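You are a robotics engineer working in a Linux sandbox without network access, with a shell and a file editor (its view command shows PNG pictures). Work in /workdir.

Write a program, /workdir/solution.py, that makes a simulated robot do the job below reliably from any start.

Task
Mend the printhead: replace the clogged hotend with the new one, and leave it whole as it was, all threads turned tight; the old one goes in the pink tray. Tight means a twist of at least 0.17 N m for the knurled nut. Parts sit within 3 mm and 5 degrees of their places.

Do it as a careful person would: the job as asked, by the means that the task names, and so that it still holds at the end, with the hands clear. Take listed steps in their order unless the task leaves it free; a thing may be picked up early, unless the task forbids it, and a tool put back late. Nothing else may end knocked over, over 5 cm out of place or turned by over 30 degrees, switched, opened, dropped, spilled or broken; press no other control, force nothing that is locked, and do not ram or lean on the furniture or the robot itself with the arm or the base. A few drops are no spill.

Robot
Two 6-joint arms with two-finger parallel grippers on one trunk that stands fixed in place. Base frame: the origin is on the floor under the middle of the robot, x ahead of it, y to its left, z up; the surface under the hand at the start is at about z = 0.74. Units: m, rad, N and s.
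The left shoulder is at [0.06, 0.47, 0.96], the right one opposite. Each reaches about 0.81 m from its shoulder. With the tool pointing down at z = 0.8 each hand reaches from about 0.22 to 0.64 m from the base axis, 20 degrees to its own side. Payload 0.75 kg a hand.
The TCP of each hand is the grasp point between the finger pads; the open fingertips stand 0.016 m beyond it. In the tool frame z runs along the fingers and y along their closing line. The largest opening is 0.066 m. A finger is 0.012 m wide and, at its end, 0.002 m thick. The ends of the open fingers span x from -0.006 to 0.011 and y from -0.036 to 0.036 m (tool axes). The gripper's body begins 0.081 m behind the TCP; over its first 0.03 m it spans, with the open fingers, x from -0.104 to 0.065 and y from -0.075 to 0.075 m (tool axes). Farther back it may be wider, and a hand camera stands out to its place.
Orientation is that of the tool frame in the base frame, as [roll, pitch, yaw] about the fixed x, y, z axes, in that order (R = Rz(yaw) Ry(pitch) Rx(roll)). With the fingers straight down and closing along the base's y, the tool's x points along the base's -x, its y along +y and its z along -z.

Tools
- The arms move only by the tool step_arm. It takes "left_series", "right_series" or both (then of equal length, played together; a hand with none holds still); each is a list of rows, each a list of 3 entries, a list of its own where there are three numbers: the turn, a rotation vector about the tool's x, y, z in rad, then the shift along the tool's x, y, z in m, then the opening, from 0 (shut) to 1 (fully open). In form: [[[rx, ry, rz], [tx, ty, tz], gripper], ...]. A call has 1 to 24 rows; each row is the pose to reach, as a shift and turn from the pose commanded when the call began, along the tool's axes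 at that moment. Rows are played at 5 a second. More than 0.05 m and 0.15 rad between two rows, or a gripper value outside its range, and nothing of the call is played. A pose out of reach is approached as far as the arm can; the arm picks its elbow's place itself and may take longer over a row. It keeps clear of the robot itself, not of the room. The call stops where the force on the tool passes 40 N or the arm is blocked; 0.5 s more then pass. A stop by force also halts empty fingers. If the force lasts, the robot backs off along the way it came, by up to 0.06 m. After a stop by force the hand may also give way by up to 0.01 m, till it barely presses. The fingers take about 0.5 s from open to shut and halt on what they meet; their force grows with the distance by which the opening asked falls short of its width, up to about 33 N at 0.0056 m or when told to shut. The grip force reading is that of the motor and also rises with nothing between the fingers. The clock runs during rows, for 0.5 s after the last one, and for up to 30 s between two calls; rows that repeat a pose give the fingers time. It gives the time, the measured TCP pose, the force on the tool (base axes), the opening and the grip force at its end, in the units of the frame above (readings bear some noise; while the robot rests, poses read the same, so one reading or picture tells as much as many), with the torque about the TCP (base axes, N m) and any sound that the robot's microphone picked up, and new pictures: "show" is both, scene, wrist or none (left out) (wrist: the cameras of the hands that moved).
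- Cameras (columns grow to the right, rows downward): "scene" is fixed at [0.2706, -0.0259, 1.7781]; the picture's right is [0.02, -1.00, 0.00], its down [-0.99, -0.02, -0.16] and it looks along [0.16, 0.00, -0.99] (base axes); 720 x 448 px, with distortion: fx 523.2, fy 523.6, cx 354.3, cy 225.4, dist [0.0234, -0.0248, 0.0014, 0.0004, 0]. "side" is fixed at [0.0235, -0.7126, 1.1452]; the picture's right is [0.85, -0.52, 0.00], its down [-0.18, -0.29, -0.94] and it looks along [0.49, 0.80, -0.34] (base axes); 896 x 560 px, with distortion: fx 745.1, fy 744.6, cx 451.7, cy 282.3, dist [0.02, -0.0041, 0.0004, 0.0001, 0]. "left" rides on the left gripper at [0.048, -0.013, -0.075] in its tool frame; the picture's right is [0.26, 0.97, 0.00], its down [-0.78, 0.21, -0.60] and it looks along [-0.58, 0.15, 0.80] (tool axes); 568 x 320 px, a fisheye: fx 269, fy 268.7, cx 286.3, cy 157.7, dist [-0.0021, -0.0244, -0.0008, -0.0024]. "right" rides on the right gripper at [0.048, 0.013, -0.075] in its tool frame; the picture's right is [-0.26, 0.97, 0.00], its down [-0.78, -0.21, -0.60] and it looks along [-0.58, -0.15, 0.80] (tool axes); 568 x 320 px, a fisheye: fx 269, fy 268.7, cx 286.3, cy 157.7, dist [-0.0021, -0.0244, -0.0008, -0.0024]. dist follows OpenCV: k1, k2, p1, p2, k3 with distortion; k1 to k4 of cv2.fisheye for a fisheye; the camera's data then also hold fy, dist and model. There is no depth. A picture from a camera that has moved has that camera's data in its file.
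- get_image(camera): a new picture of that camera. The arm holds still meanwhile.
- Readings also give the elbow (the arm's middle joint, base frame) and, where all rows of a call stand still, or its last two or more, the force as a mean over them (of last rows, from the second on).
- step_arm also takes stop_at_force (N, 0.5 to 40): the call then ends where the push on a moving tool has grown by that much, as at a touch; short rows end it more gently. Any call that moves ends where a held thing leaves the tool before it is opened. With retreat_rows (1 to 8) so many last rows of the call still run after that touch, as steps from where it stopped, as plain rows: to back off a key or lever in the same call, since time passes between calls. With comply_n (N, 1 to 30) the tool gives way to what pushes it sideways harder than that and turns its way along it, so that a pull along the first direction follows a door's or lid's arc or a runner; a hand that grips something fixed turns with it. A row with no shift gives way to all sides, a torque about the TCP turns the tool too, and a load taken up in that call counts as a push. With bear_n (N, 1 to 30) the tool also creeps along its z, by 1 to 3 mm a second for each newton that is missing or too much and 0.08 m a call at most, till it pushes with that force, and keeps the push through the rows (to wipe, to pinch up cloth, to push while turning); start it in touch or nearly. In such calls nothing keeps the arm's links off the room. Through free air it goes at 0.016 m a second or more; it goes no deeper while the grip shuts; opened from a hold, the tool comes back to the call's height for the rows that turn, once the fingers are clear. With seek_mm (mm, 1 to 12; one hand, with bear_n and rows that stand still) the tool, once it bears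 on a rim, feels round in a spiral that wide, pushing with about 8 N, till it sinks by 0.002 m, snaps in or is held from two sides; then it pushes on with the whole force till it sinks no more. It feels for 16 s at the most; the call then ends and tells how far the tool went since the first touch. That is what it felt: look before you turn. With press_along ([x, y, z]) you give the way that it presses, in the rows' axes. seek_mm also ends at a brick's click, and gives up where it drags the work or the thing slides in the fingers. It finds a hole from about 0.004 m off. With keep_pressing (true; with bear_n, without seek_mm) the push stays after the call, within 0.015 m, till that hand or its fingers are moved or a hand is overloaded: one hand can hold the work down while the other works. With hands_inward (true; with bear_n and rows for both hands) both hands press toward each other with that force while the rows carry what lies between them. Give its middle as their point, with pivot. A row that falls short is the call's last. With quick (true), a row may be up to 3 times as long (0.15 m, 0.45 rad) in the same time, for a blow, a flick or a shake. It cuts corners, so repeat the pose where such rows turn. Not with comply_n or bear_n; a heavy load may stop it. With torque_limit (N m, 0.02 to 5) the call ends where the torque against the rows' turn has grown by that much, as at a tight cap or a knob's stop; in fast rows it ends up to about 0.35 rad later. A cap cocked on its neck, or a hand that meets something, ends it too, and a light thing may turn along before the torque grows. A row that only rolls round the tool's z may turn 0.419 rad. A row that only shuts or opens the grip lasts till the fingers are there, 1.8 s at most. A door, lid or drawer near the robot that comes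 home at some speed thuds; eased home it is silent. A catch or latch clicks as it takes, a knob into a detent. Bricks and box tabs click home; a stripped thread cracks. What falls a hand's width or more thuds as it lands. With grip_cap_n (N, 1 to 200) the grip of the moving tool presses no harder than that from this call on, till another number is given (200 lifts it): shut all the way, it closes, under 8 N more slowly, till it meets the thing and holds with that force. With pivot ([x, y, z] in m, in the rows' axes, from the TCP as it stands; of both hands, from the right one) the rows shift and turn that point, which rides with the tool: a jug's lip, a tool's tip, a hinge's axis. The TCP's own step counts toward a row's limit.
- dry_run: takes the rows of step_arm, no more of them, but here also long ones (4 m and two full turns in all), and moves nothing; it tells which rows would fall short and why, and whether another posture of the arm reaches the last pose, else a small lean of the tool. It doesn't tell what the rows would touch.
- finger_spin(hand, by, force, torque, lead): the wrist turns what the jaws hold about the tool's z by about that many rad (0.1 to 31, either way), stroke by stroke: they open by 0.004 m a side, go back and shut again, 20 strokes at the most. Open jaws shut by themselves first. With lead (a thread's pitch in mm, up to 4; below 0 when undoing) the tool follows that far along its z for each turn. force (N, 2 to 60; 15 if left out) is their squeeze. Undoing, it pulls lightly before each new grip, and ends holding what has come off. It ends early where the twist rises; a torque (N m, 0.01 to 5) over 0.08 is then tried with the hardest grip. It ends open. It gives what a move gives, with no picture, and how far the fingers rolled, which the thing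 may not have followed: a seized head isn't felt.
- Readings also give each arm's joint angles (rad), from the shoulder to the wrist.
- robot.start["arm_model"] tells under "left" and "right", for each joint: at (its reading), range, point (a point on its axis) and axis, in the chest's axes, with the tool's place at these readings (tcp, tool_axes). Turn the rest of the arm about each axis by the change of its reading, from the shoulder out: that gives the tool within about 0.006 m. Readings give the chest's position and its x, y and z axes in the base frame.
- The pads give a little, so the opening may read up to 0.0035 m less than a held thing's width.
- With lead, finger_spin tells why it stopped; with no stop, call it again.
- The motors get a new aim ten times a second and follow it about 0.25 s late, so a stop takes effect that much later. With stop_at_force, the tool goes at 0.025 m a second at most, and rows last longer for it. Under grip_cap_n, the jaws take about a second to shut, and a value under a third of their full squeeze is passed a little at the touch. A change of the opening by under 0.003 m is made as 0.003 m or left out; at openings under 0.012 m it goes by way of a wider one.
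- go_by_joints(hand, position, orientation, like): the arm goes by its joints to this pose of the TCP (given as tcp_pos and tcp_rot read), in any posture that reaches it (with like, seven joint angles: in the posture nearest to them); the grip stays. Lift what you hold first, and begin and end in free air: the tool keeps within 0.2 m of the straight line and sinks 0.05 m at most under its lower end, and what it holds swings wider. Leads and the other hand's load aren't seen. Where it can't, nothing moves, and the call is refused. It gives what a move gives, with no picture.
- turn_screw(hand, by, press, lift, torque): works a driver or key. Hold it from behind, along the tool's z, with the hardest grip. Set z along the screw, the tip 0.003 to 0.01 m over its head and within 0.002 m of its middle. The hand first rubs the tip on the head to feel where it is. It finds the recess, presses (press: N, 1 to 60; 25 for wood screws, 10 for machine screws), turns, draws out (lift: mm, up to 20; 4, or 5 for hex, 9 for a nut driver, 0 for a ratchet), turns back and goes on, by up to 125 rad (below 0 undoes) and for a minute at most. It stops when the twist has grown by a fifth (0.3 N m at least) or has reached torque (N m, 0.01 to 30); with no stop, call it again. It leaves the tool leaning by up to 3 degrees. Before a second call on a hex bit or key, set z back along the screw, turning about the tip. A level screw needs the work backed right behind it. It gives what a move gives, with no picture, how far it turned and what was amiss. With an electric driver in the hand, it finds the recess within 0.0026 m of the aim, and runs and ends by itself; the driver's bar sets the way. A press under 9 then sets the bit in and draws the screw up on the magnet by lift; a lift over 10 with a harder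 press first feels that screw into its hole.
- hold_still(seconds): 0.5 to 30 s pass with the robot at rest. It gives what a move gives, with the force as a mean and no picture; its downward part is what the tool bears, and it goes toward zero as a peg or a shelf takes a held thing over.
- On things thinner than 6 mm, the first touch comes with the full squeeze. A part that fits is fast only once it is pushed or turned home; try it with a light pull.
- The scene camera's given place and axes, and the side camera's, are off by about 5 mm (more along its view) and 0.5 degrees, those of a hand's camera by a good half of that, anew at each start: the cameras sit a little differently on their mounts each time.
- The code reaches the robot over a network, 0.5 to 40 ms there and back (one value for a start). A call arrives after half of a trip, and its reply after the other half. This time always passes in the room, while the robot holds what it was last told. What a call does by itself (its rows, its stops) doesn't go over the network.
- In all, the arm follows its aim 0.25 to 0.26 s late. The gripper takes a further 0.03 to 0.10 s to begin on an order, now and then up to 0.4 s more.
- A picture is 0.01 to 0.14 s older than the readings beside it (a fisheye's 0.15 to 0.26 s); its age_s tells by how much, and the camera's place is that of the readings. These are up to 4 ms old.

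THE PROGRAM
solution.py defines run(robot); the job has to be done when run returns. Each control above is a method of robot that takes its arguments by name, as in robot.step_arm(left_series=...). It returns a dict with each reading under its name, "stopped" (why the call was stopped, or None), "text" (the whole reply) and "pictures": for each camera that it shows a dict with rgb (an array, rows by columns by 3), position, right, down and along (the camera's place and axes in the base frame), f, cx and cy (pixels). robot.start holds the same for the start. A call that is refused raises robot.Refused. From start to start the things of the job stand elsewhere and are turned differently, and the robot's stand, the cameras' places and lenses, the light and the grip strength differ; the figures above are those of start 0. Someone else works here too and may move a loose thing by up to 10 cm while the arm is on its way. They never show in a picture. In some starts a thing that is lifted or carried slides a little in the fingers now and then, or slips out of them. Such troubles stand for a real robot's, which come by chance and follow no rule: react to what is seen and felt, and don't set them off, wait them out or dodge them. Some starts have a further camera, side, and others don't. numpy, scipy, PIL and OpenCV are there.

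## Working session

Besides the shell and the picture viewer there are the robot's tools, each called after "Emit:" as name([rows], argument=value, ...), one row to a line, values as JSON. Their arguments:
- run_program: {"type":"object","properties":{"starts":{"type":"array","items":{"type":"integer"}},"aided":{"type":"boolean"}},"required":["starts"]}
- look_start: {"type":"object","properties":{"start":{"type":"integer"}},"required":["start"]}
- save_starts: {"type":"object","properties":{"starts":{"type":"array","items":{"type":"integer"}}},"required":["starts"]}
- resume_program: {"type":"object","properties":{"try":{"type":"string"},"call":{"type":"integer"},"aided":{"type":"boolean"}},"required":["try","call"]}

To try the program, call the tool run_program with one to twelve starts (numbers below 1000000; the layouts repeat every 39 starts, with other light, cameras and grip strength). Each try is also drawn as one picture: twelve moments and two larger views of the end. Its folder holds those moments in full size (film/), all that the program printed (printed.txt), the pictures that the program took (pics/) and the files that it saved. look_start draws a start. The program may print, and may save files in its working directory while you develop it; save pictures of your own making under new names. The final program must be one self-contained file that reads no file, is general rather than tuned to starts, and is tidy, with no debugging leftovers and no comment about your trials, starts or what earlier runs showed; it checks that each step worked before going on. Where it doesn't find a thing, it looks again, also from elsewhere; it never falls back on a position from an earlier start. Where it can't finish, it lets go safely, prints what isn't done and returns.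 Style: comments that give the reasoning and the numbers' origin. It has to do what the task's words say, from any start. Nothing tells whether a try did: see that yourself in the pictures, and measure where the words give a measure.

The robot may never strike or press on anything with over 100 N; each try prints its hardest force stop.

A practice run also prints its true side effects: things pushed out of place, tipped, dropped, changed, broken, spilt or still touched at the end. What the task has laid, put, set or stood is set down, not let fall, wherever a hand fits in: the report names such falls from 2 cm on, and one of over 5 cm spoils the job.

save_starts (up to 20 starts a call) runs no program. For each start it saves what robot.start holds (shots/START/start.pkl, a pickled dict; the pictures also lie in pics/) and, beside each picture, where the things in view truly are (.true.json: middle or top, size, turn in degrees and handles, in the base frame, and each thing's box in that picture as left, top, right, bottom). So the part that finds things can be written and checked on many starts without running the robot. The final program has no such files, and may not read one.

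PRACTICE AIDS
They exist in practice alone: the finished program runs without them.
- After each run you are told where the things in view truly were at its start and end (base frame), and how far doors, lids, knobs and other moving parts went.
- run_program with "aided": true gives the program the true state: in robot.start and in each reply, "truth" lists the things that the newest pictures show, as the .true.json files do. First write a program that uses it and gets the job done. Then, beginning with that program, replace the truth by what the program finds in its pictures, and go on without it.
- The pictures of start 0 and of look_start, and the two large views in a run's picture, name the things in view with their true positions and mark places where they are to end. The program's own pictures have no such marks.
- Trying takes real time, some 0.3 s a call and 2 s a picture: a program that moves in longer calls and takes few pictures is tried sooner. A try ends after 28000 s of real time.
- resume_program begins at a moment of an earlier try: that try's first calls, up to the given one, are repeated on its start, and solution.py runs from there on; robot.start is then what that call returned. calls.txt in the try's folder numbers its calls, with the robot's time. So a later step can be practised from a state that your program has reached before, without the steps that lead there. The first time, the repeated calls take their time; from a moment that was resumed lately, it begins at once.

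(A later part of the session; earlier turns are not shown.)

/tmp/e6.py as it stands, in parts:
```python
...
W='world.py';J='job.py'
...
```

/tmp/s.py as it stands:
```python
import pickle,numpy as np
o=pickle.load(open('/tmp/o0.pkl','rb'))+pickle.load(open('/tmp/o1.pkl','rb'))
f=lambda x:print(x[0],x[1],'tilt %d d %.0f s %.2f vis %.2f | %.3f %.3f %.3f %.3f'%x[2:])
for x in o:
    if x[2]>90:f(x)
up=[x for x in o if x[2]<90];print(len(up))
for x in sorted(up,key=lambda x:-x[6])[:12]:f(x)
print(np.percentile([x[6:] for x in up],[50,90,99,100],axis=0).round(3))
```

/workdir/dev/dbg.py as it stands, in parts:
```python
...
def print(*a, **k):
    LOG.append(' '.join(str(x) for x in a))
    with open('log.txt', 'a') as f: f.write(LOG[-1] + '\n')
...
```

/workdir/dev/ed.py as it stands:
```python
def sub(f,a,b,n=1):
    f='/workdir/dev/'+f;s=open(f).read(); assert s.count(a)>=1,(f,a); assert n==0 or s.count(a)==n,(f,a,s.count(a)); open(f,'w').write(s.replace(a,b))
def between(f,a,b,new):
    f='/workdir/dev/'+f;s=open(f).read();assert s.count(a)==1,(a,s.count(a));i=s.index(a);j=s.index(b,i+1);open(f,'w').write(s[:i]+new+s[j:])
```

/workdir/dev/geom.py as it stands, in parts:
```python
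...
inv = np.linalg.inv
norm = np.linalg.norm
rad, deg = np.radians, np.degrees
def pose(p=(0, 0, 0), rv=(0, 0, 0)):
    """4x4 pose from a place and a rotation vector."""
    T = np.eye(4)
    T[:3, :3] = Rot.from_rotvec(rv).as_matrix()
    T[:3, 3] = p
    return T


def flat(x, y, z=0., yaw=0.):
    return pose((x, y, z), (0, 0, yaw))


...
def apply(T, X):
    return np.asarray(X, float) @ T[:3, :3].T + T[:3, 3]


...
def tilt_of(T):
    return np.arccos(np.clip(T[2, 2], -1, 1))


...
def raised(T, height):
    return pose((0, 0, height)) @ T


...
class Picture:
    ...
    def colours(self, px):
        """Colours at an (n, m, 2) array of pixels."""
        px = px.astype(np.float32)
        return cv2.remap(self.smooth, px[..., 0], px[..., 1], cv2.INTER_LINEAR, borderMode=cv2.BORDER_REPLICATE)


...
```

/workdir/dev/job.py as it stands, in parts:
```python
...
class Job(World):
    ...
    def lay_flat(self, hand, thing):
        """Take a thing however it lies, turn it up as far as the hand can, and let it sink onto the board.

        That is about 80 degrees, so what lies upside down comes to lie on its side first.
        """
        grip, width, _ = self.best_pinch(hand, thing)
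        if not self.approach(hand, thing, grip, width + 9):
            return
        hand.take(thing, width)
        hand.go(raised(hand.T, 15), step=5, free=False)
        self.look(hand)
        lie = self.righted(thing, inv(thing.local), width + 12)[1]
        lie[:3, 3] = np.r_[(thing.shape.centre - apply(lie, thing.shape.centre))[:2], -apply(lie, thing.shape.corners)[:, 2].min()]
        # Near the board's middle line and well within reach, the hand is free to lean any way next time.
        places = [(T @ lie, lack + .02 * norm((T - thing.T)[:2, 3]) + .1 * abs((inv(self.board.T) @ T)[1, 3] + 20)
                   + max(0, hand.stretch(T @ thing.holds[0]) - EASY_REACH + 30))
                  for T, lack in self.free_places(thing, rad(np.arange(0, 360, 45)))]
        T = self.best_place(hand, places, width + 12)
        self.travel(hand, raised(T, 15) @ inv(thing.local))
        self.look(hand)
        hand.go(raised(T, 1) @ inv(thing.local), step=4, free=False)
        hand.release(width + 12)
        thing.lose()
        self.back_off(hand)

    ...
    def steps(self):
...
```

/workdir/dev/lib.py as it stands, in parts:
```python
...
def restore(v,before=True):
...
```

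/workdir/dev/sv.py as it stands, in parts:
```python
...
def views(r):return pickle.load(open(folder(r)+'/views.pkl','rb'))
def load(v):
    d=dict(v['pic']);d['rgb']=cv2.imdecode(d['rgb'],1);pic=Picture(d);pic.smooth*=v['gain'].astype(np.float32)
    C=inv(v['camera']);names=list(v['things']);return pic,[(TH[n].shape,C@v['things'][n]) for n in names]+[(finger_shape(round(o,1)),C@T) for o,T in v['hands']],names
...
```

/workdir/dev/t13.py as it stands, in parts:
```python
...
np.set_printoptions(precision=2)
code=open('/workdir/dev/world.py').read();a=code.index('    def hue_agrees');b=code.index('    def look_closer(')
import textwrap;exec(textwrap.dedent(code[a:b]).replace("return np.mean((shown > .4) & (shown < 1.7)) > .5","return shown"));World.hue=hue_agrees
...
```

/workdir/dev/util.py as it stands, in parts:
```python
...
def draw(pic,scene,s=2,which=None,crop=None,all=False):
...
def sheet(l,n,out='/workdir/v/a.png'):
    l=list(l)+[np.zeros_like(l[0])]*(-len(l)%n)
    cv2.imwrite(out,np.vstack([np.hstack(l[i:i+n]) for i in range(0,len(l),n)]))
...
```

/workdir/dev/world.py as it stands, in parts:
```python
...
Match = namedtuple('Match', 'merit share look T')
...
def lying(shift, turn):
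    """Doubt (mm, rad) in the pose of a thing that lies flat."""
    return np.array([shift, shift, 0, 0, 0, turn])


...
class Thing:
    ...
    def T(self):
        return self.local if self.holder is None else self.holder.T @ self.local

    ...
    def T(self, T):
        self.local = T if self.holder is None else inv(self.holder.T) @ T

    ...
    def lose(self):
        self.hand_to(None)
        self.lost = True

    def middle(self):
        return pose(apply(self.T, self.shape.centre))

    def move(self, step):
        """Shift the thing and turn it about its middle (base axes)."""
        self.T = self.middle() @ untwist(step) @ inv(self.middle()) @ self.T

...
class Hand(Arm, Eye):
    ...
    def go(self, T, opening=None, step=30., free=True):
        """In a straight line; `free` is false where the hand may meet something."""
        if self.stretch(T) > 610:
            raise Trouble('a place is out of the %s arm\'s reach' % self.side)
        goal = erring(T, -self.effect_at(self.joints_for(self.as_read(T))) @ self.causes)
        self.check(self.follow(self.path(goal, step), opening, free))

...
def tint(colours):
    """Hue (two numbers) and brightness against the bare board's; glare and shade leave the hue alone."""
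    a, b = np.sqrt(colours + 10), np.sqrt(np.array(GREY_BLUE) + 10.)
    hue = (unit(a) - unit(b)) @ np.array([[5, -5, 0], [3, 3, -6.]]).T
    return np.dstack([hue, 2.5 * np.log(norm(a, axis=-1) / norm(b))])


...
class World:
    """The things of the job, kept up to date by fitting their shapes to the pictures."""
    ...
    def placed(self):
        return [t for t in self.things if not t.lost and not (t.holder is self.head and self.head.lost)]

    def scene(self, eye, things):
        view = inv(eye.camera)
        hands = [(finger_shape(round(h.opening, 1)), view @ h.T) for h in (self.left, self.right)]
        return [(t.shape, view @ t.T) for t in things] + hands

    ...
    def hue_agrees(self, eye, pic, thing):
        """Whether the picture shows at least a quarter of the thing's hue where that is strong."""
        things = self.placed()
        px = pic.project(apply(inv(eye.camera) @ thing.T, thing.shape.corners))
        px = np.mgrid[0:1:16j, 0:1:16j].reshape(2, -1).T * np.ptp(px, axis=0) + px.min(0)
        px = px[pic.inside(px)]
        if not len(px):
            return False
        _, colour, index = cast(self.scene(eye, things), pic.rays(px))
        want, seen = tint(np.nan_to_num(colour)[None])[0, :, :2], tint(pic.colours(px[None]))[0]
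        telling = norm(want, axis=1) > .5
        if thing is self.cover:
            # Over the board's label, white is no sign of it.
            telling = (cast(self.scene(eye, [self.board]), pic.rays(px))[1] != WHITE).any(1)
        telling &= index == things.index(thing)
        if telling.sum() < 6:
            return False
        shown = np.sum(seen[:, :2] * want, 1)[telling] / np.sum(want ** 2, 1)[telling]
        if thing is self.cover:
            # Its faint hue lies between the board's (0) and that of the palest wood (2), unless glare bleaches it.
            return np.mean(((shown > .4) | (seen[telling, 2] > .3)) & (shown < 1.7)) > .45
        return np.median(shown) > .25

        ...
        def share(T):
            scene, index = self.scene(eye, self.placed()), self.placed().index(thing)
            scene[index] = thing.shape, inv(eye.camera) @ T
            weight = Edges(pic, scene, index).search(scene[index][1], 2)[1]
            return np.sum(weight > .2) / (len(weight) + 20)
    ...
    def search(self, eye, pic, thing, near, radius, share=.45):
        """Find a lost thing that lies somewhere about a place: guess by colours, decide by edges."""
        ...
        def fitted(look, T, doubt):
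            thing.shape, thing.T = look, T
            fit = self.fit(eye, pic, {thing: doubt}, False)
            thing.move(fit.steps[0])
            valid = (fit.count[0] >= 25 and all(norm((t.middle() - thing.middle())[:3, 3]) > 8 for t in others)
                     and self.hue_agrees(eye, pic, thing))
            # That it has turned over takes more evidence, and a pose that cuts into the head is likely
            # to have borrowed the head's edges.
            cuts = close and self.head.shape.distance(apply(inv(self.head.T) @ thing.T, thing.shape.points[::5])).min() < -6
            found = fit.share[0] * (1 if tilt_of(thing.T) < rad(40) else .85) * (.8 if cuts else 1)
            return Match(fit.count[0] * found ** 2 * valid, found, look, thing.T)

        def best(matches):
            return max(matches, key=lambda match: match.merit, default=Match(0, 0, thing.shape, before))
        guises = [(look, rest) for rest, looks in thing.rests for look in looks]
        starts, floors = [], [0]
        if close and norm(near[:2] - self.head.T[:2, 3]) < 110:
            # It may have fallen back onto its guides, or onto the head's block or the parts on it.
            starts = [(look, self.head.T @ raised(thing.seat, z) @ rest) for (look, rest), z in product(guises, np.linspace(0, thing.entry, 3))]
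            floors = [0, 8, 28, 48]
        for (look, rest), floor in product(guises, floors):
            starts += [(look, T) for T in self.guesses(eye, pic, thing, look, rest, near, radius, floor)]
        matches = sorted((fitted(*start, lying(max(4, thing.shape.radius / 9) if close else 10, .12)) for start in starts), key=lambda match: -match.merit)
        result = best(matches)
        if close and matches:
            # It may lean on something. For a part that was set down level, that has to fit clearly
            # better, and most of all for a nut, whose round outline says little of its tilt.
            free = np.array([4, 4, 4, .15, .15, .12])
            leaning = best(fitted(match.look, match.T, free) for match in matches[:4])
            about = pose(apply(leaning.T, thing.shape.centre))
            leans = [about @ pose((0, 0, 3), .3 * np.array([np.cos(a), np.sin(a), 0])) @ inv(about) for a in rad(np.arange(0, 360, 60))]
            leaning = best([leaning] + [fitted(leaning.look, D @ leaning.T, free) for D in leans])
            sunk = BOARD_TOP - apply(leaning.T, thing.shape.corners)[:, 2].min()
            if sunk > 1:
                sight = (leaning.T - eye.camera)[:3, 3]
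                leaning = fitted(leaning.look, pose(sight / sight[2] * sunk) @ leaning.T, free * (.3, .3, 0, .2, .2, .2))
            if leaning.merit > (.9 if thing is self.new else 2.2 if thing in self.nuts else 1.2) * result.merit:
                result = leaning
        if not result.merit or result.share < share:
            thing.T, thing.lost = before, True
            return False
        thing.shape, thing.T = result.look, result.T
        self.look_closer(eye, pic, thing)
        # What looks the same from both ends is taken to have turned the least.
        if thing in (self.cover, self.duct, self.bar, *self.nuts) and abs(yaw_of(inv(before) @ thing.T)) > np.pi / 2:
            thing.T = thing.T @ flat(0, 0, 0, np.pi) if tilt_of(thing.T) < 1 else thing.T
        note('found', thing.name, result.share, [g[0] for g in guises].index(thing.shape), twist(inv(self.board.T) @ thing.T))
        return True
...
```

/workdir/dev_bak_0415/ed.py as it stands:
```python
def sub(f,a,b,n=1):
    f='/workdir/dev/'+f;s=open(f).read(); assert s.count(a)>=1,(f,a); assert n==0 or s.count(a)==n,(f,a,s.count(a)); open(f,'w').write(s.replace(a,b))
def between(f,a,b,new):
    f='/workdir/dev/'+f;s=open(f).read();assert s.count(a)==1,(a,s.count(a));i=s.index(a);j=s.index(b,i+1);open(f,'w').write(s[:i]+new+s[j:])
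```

View /workdir/v/a.png

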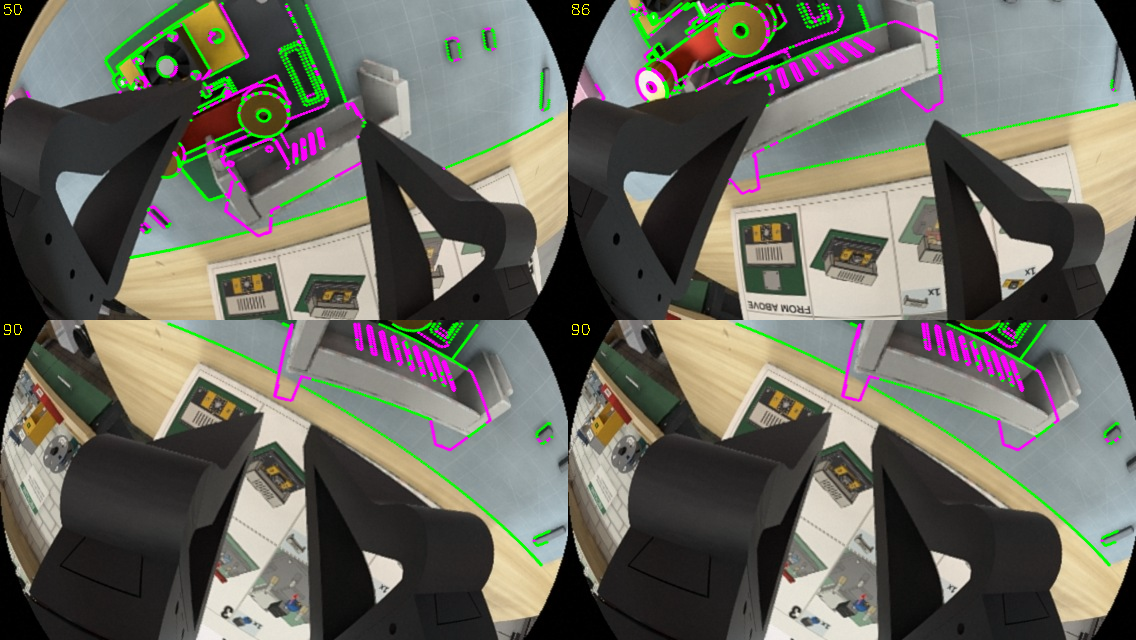

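```bash
cd /workdir; cat dev/t11.py dev/lib.py; cat /tmp/sh.py
```

```text
# search for a thing in recorded views, compared with the truth
import sys;args=sys.argv[1:]
exec(open('/workdir/dev/lib.py').read())
k=np.array([1,1,1,57.3,57.3,57.3]);np.set_printoptions(precision=0)
note=lambda *a:None
TN={'cover':'head cover','left nut':'knurled nut','right nut':'knurled nut'};ims=[]
for r,n,name in eval(args[0])[int(args[1])::2]:
    v=min(views(r),key=lambda v:abs(v['n']-n));eye,pic=restore(v,False);th=TH[name]
    tr=[t for t in v['truth'] if t['name']==TN.get(name,name)];tr=max(tr,key=lambda t:t['tilt']);c=np.array(tr['centre'])*1e3
    if name not in v['things']:th.T=flat(*c[:2],749)
    th.lose();t=time.time();ok=W.search(eye,pic,th,c+(20,-20,0),150 if eye is not W.overhead else 400,.45 if eye is not W.overhead else .25)
    f=W.fit(eye,pic,{th:lying(1,.01)},False) if ok else None
    print(r,v['n'],v['eye'],name,ok,'off',th.middle()[:3,3]-c,'tilt %.0f/%d'%(deg(tilt_of(th.T)),tr['tilt']),f and '%.2f/%d'%(f.share[0],f.count[0]),'%.0fs'%(time.time()-t))
    sc=W.scene(eye,W.placed());im=draw(pic,sc,1,[W.placed().index(th)] if ok else []);cv2.putText(im,str(v['n']),(2,14),0,.5,(0,255,255),1);ims.append(cv2.resize(im,(568,320)))
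pickle.dump(ims,open('/tmp/im%s.pkl'%args[1],'wb'))
import sys;sys.argv[0]='x'
exec(open('/workdir/dev/sv.py').read())
def restore(v,before=True):
    eye={'left':W.left,'right':W.right,'scene':W.overhead}[v['eye']]
    for t in W.things:t.holder=None;t.lost=True
    src=v['before' if before else 'things']
    for n,T in src.items():TH[n].local=T;TH[n].lost=False
    for h,(o,T) in zip((W.left,W.right),v['hands']):h.opening=o;h.read=T.copy();h.causes=h.causes*0
    eye.mount=v['mount'];eye.read=v['cam0' if before else 'camera']@inv(eye.mount);eye.causes=eye.causes*0
    for n,h in v['holders'].items():
        if h and TH[n].local is not None:TH[n].hand_to({'left':W.left,'right':W.right,'printhead':W.head}[h])
    pic=load(v)[0];return eye,pic
def zoom(run,n,name,size=300,draw_=True):
    v=min(views(run),key=lambda v:abs(v['n']-n));pic,scene,names=load(v);i=names.index(name)
    px=pic.project(apply(scene[i][1],scene[i][0].corners));c=(px.min(0)+px.max(0))/2;r=min(int(np.ptp(px,axis=0).max()/2*1.15),159)
    x,y=int(np.clip(c[0]-r,0,568-2*r)),int(np.clip(c[1]-r,0,320-2*r))
    return cv2.resize(draw(pic,scene,size/2/r,[i] if draw_ else [],(x,y,x+2*r,y+2*r)),(size,size))
exec(open('/workdir/dev/lib.py').read())
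a,b=[pickle.load(open('/tmp/im%d.pkl'%i,'rb')) for i in (0,1)];sheet([x for p in zip(a,b+[b[0]*0]) for x in p][:len(a)+len(b)],3)
```

```bash
cd /workdir; python3 - <<'E'
exec(open('/workdir/dev/ed.py').read())
sub('job.py',"        hand.go(raised(T, 1) @ inv(thing.local), step=4, free=False)\n","        # It has to touch before it is let go, or it drops onto the lower finger and tips back.\n        hand.go(raised(T, -4) @ inv(thing.local), step=4, free=False)\n")
between('world.py',"        matches = sorted((fitted(*start, lying(max(4","        if close and matches:","""        doubt = lying(max(4, thing.shape.radius / 9) if close else 10, .12)
        matches = sorted((fitted(*start, doubt) for start in starts), key=lambda match: -match.merit)
        if thing is self.cover:
            # On its side, its long edges fit just as well with the legs on the wrong side of them.
            mirrored = pose((0, 0, 73.5), (0, np.pi, 0))
            matches += [fitted(m.look, m.T @ mirrored, doubt) for m in matches[:12] if abs(m.T[2, 2]) < .5]
            matches.sort(key=lambda match: -match.merit)
        result = best(matches)
""")
E
dev/build; dev/par t11.py "[((42,512),50,'cover'),((42,512),69,'cover'),((42,512),86,'cover'),((42,512),100,'cover'),((42,516),98,'cover'),((42,516),102,'cover'),((41,512),86,'cover'),((41,517),45,'cover'),((41,516),182,'cover')]"; python3 /tmp/sh.py
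```

```text
(42, 512) 50 left cover True off [ 48. -22. -24.] tilt 90/92 0.59/221 46s
(42, 512) 86 left cover True off [27. -8.  2.] tilt 91/92 0.61/265 43s
(42, 516) 98 left cover False off [0. 0. 3.] tilt 0/90 None 9s
(41, 512) 86 left cover True off [13.  5.  3.] tilt 180/90 0.59/608 9s
(41, 516) 182 left cover False off [0. 0. 2.] tilt 0/90 None 2s
(42, 512) 69 left cover True off [ 41. -11. -24.] tilt 90/92 0.67/283 48s
(42, 512) 100 left cover False off [26. -9.  3.] tilt 90/92 None 44s
(42, 516) 102 left cover False off [0. 0. 3.] tilt 0/90 None 10s
(41, 517) 45 left cover False off [  93. -101.   34.] tilt 85/180 None 9s
```

View /workdir/v/a.png

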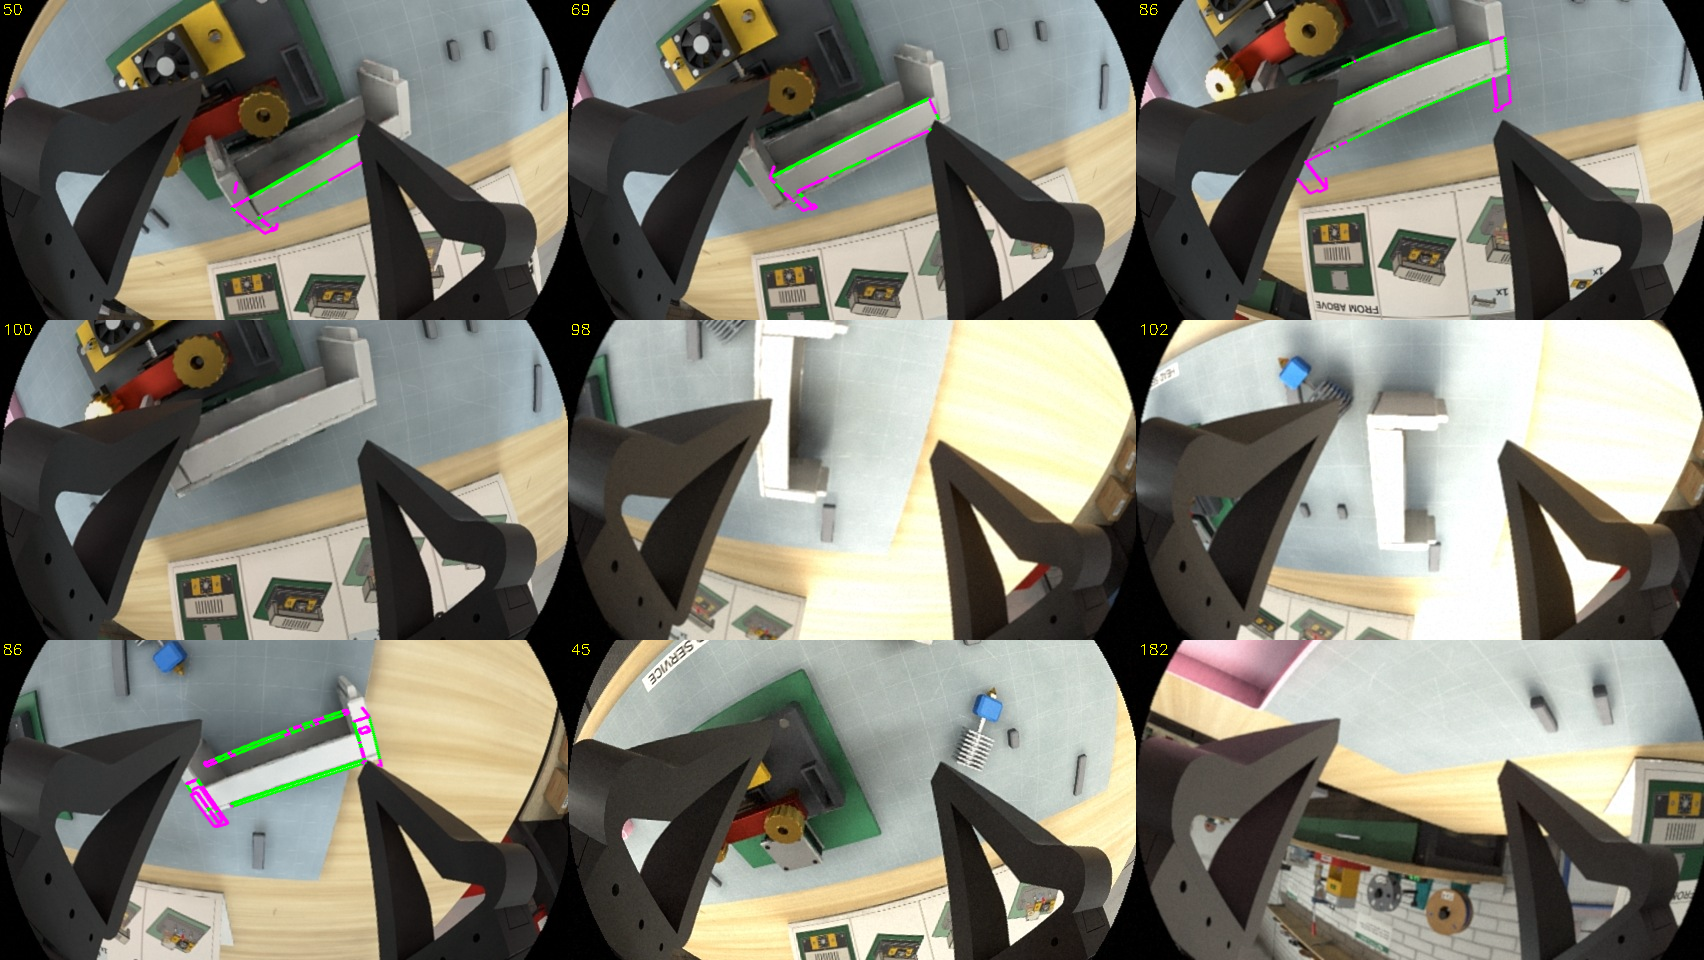

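```bash
cd /workdir; cat > dev/t14.py <<'E'
# candidates of the cover search, against the truth
import sys;args=sys.argv[1:]
exec(open('/workdir/dev/lib.py').read())
np.set_printoptions(precision=0);note=lambda *a:None
_h=World.hue_agrees;_f=World.fit;L=[]
def fit(s,eye,pic,d,camera=True):
    f=_f(s,eye,pic,d,camera);L.append([f.share[0],f.count[0],None,list(d)[0].T,None]);return f
def h(s,eye,pic,t):r=_h(s,eye,pic,t);L[-1][2]=r;L[-1][4]=t.T;return r
World.hue_agrees=h;World.fit=fit
for r,n in eval(args[0])[int(args[1])::2]:
    v=min(views(r),key=lambda v:abs(v['n']-n));eye,pic=restore(v,False);th=TH['cover'];L.clear()
    tr=[t for t in v['truth'] if t['name']=='head cover'][0];c=np.array(tr['centre'])*1e3
    if 'cover' not in v['things']:th.T=flat(*c[:2],749)
    th.lose();ok=W.search(eye,pic,th,c+(20,-20,0),150,.45)
    print(r,n,ok,len(L),'gain',eye.gain*100,tr['tilt'],tr['yaw'])
    R=[(l[1]*l[0]**2,l) for l in L if l[4] is not None];R.sort(key=lambda x:-x[0])
    for m,l in R[:4]+[x for x in R[4:] if norm(apply(x[1][4],(0,0,23.5))-c)<22 and abs(deg(tilt_of(x[1][4]))-tr['tilt'])<20][:3]:print('   %.0f %.2f/%d hue %s'%(m,l[0],l[1],l[2]),apply(l[4],(0,0,23.5))-c,'tilt %.0f'%deg(tilt_of(l[4])),'z axis',l[4][:3,2]*10)
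E
dev/par t14.py "[((42,512),86),((42,516),102),((41,512),86),((42,512),69),((42,516),98)]"
```

```text
(42, 512) 86 True 223 gain [100. 100. 100.] 92 -98.0
   100 0.61/265 hue True [27. -8.  2.] tilt 91 z axis [-10.   1.  -0.]
   96 0.61/261 hue True [27. -8.  2.] tilt 91 z axis [-10.   1.  -0.]
   95 0.60/260 hue True [27. -8.  2.] tilt 91 z axis [-10.   1.  -0.]
   77 0.60/216 hue True [ 10.   0. -19.] tilt 89 z axis [10.  1.  0.]
   76 0.59/215 hue True [ 10.   0. -20.] tilt 89 z axis [10.  1.  0.]
   75 0.59/214 hue True [ 10.   0. -20.] tilt 89 z axis [10.  1.  0.]
   47 0.49/195 hue True [  8.   0. -16.] tilt 90 z axis [10.  1.  0.]
(41, 512) 86 True 61 gain [100. 100. 100.] 90 114.0
   218 0.60/612 hue True [13.  5.  3.] tilt 180 z axis [ -0.  -0. -10.]
   217 0.60/611 hue True [13.  5.  3.] tilt 180 z axis [  0.   0. -10.]
   211 0.59/606 hue True [13.  5.  2.] tilt 179 z axis [  0.   0. -10.]
   210 0.59/605 hue True [13.  5.  2.] tilt 179 z axis [  0.   0. -10.]
   133 0.62/341 hue True [-3. -2.  0.] tilt 90 z axis [9. 4. 0.]
   129 0.62/338 hue True [-3. -2.  0.] tilt 90 z axis [9. 4. 0.]
   129 0.62/338 hue True [-3. -2.  0.] tilt 90 z axis [9. 4. 0.]
(42, 516) 98 False 59 gain [100. 100. 100.] 90 1.0
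   266 0.80/415 hue False [ 5. 16.  0.] tilt 90 z axis [  0. -10.   0.]
   263 0.80/414 hue False [ 5. 16.  0.] tilt 90 z axis [  0. -10.   0.]
   65 0.50/259 hue False [ 5. 17.  0.] tilt 90 z axis [ -0. -10.   0.]
   62 0.53/219 hue False [-16.  15.   0.] tilt 90 z axis [  0. -10.   0.]
   5 0.26/79 hue False [-7. -6.  0.] tilt 90 z axis [ 1. 10.  0.]
(42, 516) 102 False 59 gain [100. 100. 100.] 90 1.0
   206 0.71/407 hue False [ 5. 16.  0.] tilt 90 z axis [  0. -10.   0.]
   141 0.63/355 hue False [ 5. 15.  0.] tilt 90 z axis [  0. -10.   0.]
   84 0.55/279 hue False [  6. -11.   0.] tilt 90 z axis [-0. 10.  0.]
   65 0.48/279 hue False [-5. 15.  0.] tilt 90 z axis [  0. -10.   0.]
(42, 512) 69 True 224 gain [100. 100. 100.] 92 -98.0
   177 0.74/325 hue True [ 35.  -6. -20.] tilt 86 z axis [-10.   1.   1.]
   163 0.71/320 hue True [ 47.  -6. -14.] tilt 111 z axis [-9. -1. -4.]
   157 0.71/313 hue True [ 44.  -5. -13.] tilt 106 z axis [-10.  -0.  -3.]
   156 0.72/300 hue True [ 43. -10. -21.] tilt 96 z axis [-10.  -1.  -1.]
   58 0.46/275 hue True [ 10.  -7. -16.] tilt 90 z axis [10.  1. -0.]
   56 0.46/272 hue True [ 10.  -7. -16.] tilt 90 z axis [10.  1. -0.]
   45 0.42/253 hue True [ 10.  -5. -16.] tilt 90 z axis [10.  1.  0.]
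```

```bash
cd /workdir; cat > /tmp/d1.py <<'E'
exec(open('/workdir/dev/lib.py').read())
np.set_printoptions(precision=1);note=lambda *a:None
v=min(views((42,512)),key=lambda v:abs(v['n']-86));eye,pic=restore(v,False);th=TH['cover']
c=np.array([t for t in v['truth'] if t['name']=='head cover'][0]['centre'])*1e3
th.shape=th.rests[1][1][0];T=th.T@pose((0,0,73.5),(0,np.pi,0));ims=[]
for d in (0,1,7):
    th.T=T;f=W.fit(eye,pic,{th:lying(d+.01,.02*d+.001)},False);th.move(f.steps[0]);print(f.share,f.count,th.middle()[:3,3]-c)
    sc=W.scene(eye,W.placed());ims.append(draw(pic,sc,1,[W.placed().index(th)]))
sheet(ims,3)
E
python3 /tmp/d1.py; cat dev/track.py | sed -n 1,101p
```

```text
[0.7] [271] [ 0.2 -4.2  1.5]
[0.7] [290] [ 0.1 -3.7  1.5]
[0.7] [289] [ 0.1 -3.7  1.5]


class Edges:
    """The edge points of one thing of a scene that the picture should show, and how they look."""

    def __init__(self, pic, scene, index, most=900):
        shape, T = scene[index]
        self.pic, self.shape = pic, shape
        X = apply(T, shape.points)
        front = np.einsum('nfk,nk->nf', shape.faces @ T[:3, :3].T, X) < 0
        px = pic.project(X)
        # Only outlines count: one face seen, the other turned away; or the rim of a thin marking.
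        k = np.flatnonzero((front[:, 0] != front[:, 1]) | (front.all(1) & (np.sum(shape.faces[:, 0] * shape.faces[:, 1], 1) < .5)))
        k = k[pic.inside(px[k]) & (X[k, 2] > 5)]
        if len(k) > 3 * most:
            k = k[np.linspace(0, len(k) - 1, 3 * most).astype(int)]
        k = k[cast(scene, unit(X[k]))[0] > norm(X[k], axis=1) - .8]
        along = unit(pic.project(X[k] + .2 * shape.tangents[k] @ T[:3, :3].T) - px[k])
        across = np.c_[-along[:, 1], along[:, 0]]
        _, a, ia = cast(scene, pic.rays(px[k] - 1.5 * across))
        _, b, ib = cast(scene, pic.rays(px[k] + 1.5 * across))
        own = shape.colours[shape.owner[k]]
        ok = (norm(np.nan_to_num(b - a), axis=1) > 28) & ((ia == index) & (a == own).all(1) | (ib == index) & (b == own).all(1))
        self.k, self.across, self.before, self.after = k[ok], across[ok], a[ok], b[ok]
        self.X = shape.points[self.k]

    def search(self, T, reach):
        """Look across each edge for its step in colour; gives the pixels found and their weights."""
        px = self.pic.project(apply(T, self.X))
        if not len(px):
            return px, np.zeros(0)
        steps = np.arange(-reach - 2.5, reach + 2.6, .5)
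        along = np.c_[self.across[:, 1], -self.across[:, 0]]
        line = px[:, None] + steps[None, :, None] * self.across[:, None]
        seen = np.sqrt(sum(self.pic.colours(line + s * along[:, None]) for s in (-1, 0, 1)) / 3 + 10)
        want = np.sqrt(self.after + 10) - np.sqrt(self.before + 10)
        step = seen[:, 4:] - seen[:, :-4]
        score = np.einsum('nsc,nc->ns', step, unit(want))
        # Both sides have to be of about the right hue, however bright the light on them is.
        hue = unit(seen)
        wrong = (norm(hue[:, :-8] - unit(np.sqrt(self.before + 10))[:, None], axis=2)
                 + norm(hue[:, 8:] - unit(np.sqrt(self.after + 10))[:, None], axis=2))
        mid = score[:, 2:-2]
        peak = (mid >= score[:, 1:-3]) & (mid > score[:, 3:-1])
        offset = steps[4:-4]
        merit = np.minimum(mid, .5 * norm(want, axis=1)[:, None]) * peak * np.exp(-(wrong / .17) ** 2 / 2)
        best = (merit * np.exp(-(offset / (.8 * reach + 1)) ** 2 / 2)).argmax(1)
        rows = np.arange(len(best))
        a, b, c = (score[rows, best + i] for i in (1, 2, 3))
        shift = offset[best] + .5 * np.clip((a - c) / (2 * np.minimum(a + c - 2 * b, -1e-6)), -.5, .5)
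        weight = np.clip((merit[rows, best] - .2) / .6, 0, 1)
        # Among fins or slots, the next one looks the same: such an edge says little till the reach is short.
        rival = (merit * (np.abs(offset - shift[:, None]) > 2)).max(1) > .7 * merit[rows, best]
        return px + shift[:, None] * self.across, weight * np.where(rival, .25, 1)


class Fit:
    """Moves the things of a scene until the edges of the tracked ones lie on the picture's.

    A motion is (the indices that it moves, its frame in the camera's axes, its covariance); they are
    applied in their order. Holds each motion's size (`steps`), the covariance left of the last one, and
    for each tracked thing how many of its edge points were found, and which share of them that is.
    """

    def __init__(self, pic, scene, tracked, motions):
        """`tracked` maps scene indices to the pixels by which each may be off at first."""
        cov = block_diag(*[m[2] for m in motions])
        x, now, drift = np.zeros(len(cov)), scene, np.inf
        for longest in [r for r in (18, 12, 8) if r < max(tracked.values())] + [5, 3, 2, 2]:
            if drift > 1.5:
                edges, drawn = [Edges(pic, now, i) for i in tracked], now
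                sizes = [len(e.X) for e in edges]
                owner = np.repeat(list(tracked), sizes)
                across = np.vstack([e.across for e in edges])

            def points(placed):
                return np.vstack([apply(placed[i][1], e.X) for i, e in zip(tracked, edges)])
            reach = np.minimum(longest, np.maximum(np.round(list(tracked.values())), 5))
            found, weight = map(np.concatenate, zip(*[e.search(now[i][1], r) for i, e, r in zip(tracked, edges, reach)]))
            for scale in np.maximum(np.outer((.6, .35, .2), np.repeat(reach, sizes)), .6):
                X = points(now)
                px = pic.project(X)
                slope = np.stack([np.sum((pic.project(X + .05 * e) - px) * across, 1) for e in np.eye(3)], 1) / .05
                J = np.hstack([np.hstack([slope @ F[:3, :3], np.cross(X - F[:3, 3], slope) @ F[:3, :3]])
                               * np.isin(owner, members)[:, None] for members, F, _ in motions])
                miss = np.sum((found - px) * across, 1)
                # Neighbouring points share their errors, so each counts as if it were off by 1.5 px.
                w = weight / (1 + (miss / scale) ** 2) ** 2 / np.maximum(1.5, scale) ** 2
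                blend = inv(np.eye(len(x)) + cov @ J.T @ (J * w[:, None]))
                x = x + blend @ (cov @ J.T @ (w * miss) - x)
                now = list(scene)
                for (members, F, _), step in zip(motions, x.reshape(-1, 6)):
                    for i in members:
                        now[i] = (now[i][0], F @ untwist(step) @ inv(F) @ now[i][1])
            drift = np.percentile(np.r_[0, norm(pic.project(points(now)) - pic.project(points(drawn)), axis=1)], 90)
        good = (weight > .2) & (np.abs(miss) < 1.2)
        self.scene, self.steps, self.cov = now, x.reshape(-1, 6), (blend @ cov)[-6:, -6:]
        self.count = np.array([np.sum(good & (owner == i)) for i in tracked])
        self.share = self.count / np.maximum(sizes, 1)
        self.whole = good.sum() / (len(good) + 20)
        self.merit = self.share @ np.minimum(self.count, 200)
```

View /workdir/v/a.png

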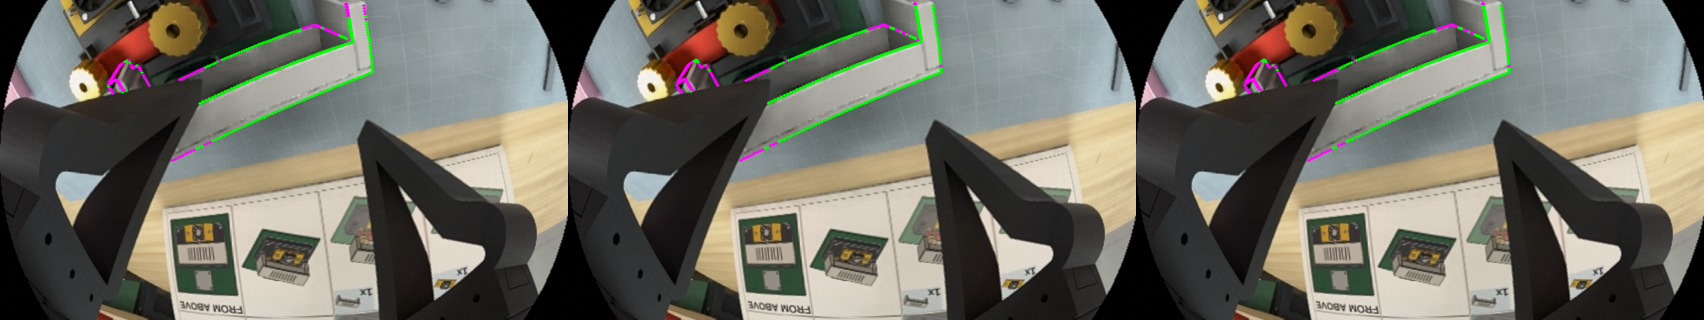

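```bash
cd /workdir; python3 - <<'E'
exec(open('/workdir/dev/ed.py').read())
between('world.py',"        if thing is self.cover:\n            # On its side, its long edges","        result = best(matches)","")
sub('world.py',"""        if not result.merit or result.share < share:
""","""        if thing is self.cover and abs(result.T[2, 2]) < .5:
            # On its side, its long edges fit just as well with the legs on the wrong side of them.
            result = best([result, fitted(result.look, result.T @ pose((0, 0, 73.5), (0, np.pi, 0)), doubt)])
        if not result.merit or result.share < share:
""")
sub('world.py',"return Match(fit.count[0] * found ** 2 * valid,","return Match(min(fit.count[0], 300) * found ** 2 * valid,")
sub('world.py',"""        want, seen = tint(np.nan_to_num(colour)[None])[0, :, :2], tint(pic.colours(px[None]))[0]
""","""        colours = pic.colours(px[None])
        want, seen = tint(np.nan_to_num(colour)[None])[0, :, :2], tint(colours)[0]
""")
sub('world.py',"""            return np.mean(((shown > .4) | (seen[telling, 2] > .3)) & (shown < 1.7)) > .45
""","""            bleached = (seen[:, 2] > .3) | (colours[0] > 245 * eye.gain).all(1)
            return np.mean(((shown > .4) | bleached[telling]) & (shown < 1.7)) > .45
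""")
sub('lib.py',"    pic=load(v)[0];return eye,pic","    eye.gain=v['gain'];pic=load(v)[0];return eye,pic")
E
dev/build; dev/par t11.py "[((42,512),50,'cover'),((42,512),69,'cover'),((42,512),86,'cover'),((42,512),100,'cover'),((42,516),98,'cover'),((42,516),102,'cover'),((41,512),86,'cover'),((41,517),45,'cover'),((41,516),182,'cover'),((42,516),53,'cover'),((41,519),48,'cover'),((41,512),48,'cover'),((42,516),147,'cover'),((42,514),50,'cover'),((42,519),49,'cover'),((41,517),136,'cover'),((41,512),117,'cover'),((41,518),105,'cover')]"
```

```text
(42, 512) 50 left cover True off [25. -9.  4.] tilt 91/92 0.63/267 47s
(42, 512) 86 left cover True off [ 0. -4.  2.] tilt 89/92 0.70/287 42s
(42, 516) 98 left cover True off [ 5. 16.  0.] tilt 90/90 0.79/411 8s
(41, 512) 86 left cover True off [-2. -2.  2.] tilt 85/90 0.68/367 8s
(41, 516) 182 left cover False off [0. 0. 2.] tilt 0/90 None 2s
(41, 519) 48 left cover True off [ 3.  2. -0.] tilt 180/180 0.89/710 11s
(42, 516) 147 left cover True off [ 5. 16. -0.] tilt 0/0 0.93/879 9s
(42, 519) 49 left cover True off [4. 2. 0.] tilt 0/0 0.97/861 48s
(41, 512) 117 left cover True off [-3. -2.  0.] tilt 90/90 0.66/359 8s
(42, 512) 69 left cover True off [ 41. -11. -24.] tilt 90/92 0.67/283 47s
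(42, 512) 100 left cover True off [26. -9.  3.] tilt 90/92 0.70/326 43s
(42, 516) 102 left cover True off [ 1. 15.  5.] tilt 89/90 0.81/445 9s
(41, 517) 45 left cover False off [  93. -101.   34.] tilt 85/180 None 9s
(42, 516) 53 left cover True off [ 7. 14. -0.] tilt 180/180 0.74/579 12s
(41, 512) 48 left cover True off [ 2. -4. -2.] tilt 161/159 0.76/730 49s
(42, 514) 50 left cover True off [-3. -5.  7.] tilt 31/28 0.91/771 46s
(41, 517) 136 left cover False off [-0. -1. -0.] tilt 1/0 None 9s
(41, 518) 105 left cover False off [0. 0. 3.] tilt 0/90 None 9s
```

```bash
cd /workdir; dev/par t14.py "[((41,517),136),((41,518),105)]"; python3 dev/sv.py 41,517 "[136]" 1 2; cp v/a.png /tmp/a1.png; python3 dev/sv.py 41,518 "[105]" 1 2; python3 -c "
import cv2,numpy as np
a=cv2.imread('/tmp/a1.png');b=cv2.imread('/workdir/v/a.png');cv2.imwrite('/workdir/v/a.png',np.hstack([a[:320,:568],b[:320,:568]]))"
```

```text
(41, 517) 136 False 59 gain [78. 80. 86.] 0 0.0
   49 0.48/218 hue True [-1.  3.  4.] tilt 92 z axis [ -0. -10.  -0.]
   49 0.47/221 hue True [-1.  3.  3.] tilt 92 z axis [ -0. -10.  -0.]
   48 0.47/214 hue True [0. 3. 1.] tilt 92 z axis [ -0. -10.  -0.]
   48 0.47/216 hue True [-1.  3.  4.] tilt 92 z axis [ -0. -10.  -0.]
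   12 0.24/223 hue True [  6. -18.  -0.] tilt 0 z axis [ 0.  0. 10.]
   12 0.24/223 hue True [  6. -18.  -0.] tilt 0 z axis [ 0.  0. 10.]
   8 0.20/192 hue True [  1. -10.  -0.] tilt 0 z axis [ 0.  0. 10.]
(41, 518) 105 False 19 gain [69. 72. 78.] 90 -126.0
```

View /workdir/v/a.png

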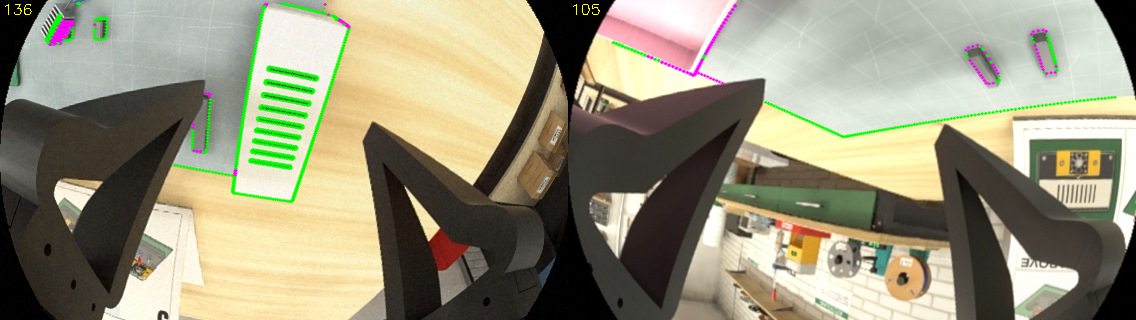

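```bash
cd /workdir; dev/build; dev/par ksim.py "range(0,39,3)" | cut -c1-220 | tail -20; cp -r dev dev_bak_1800
```

```text
0 calls 299 21s |  | 2 right hits printhead -4 ; 4 left hits left nut -4 ; 4 left hits printhead -1 ; 7 load hits tray -2 ; 12 left hits right nut -1
6 calls 265 20s |  | 2 right hits printhead -4 ; 7 load hits tray -2
12 calls 267 20s |  | 2 right hits printhead -4 ; 7 load hits tray -2
18 calls 268 21s |  | 2 right hits printhead -4 ; 7 load hits tray -2
24 calls 270 15s | stance (-30, 52, -45) 1.3 | 2 right hits printhead -4 ; 7 load hits tray -2
30 calls 284 19s |  | 2 right hits printhead -4 ; 4 left hits left nut -2 ; 4 left hits printhead -1 ; 7 load hits tray -2 ; 12 left hits right nut -0
36 calls 283 19s |  | 2 right hits printhead -4 ; 4 left hits left nut -4 ; 7 load hits tray -2
3 calls 267 19s |  | 2 right hits printhead -4 ; 7 load hits tray -2
9 calls 264 19s |  | 2 right hits printhead -4 ; 7 load hits tray -2
15 calls 267 20s |  | 2 right hits printhead -4 ; 7 load hits tray -2
21 calls 284 21s |  | 2 right hits printhead -4 ; 4 left hits left nut -4 ; 7 load hits tray -2 ; 12 left hits right nut -2
27 calls 268 19s |  | 2 right hits printhead -4 ; 7 load hits tray -2
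33 calls 268 20s |  | 2 right hits printhead -4 ; 7 load hits tray -2
```

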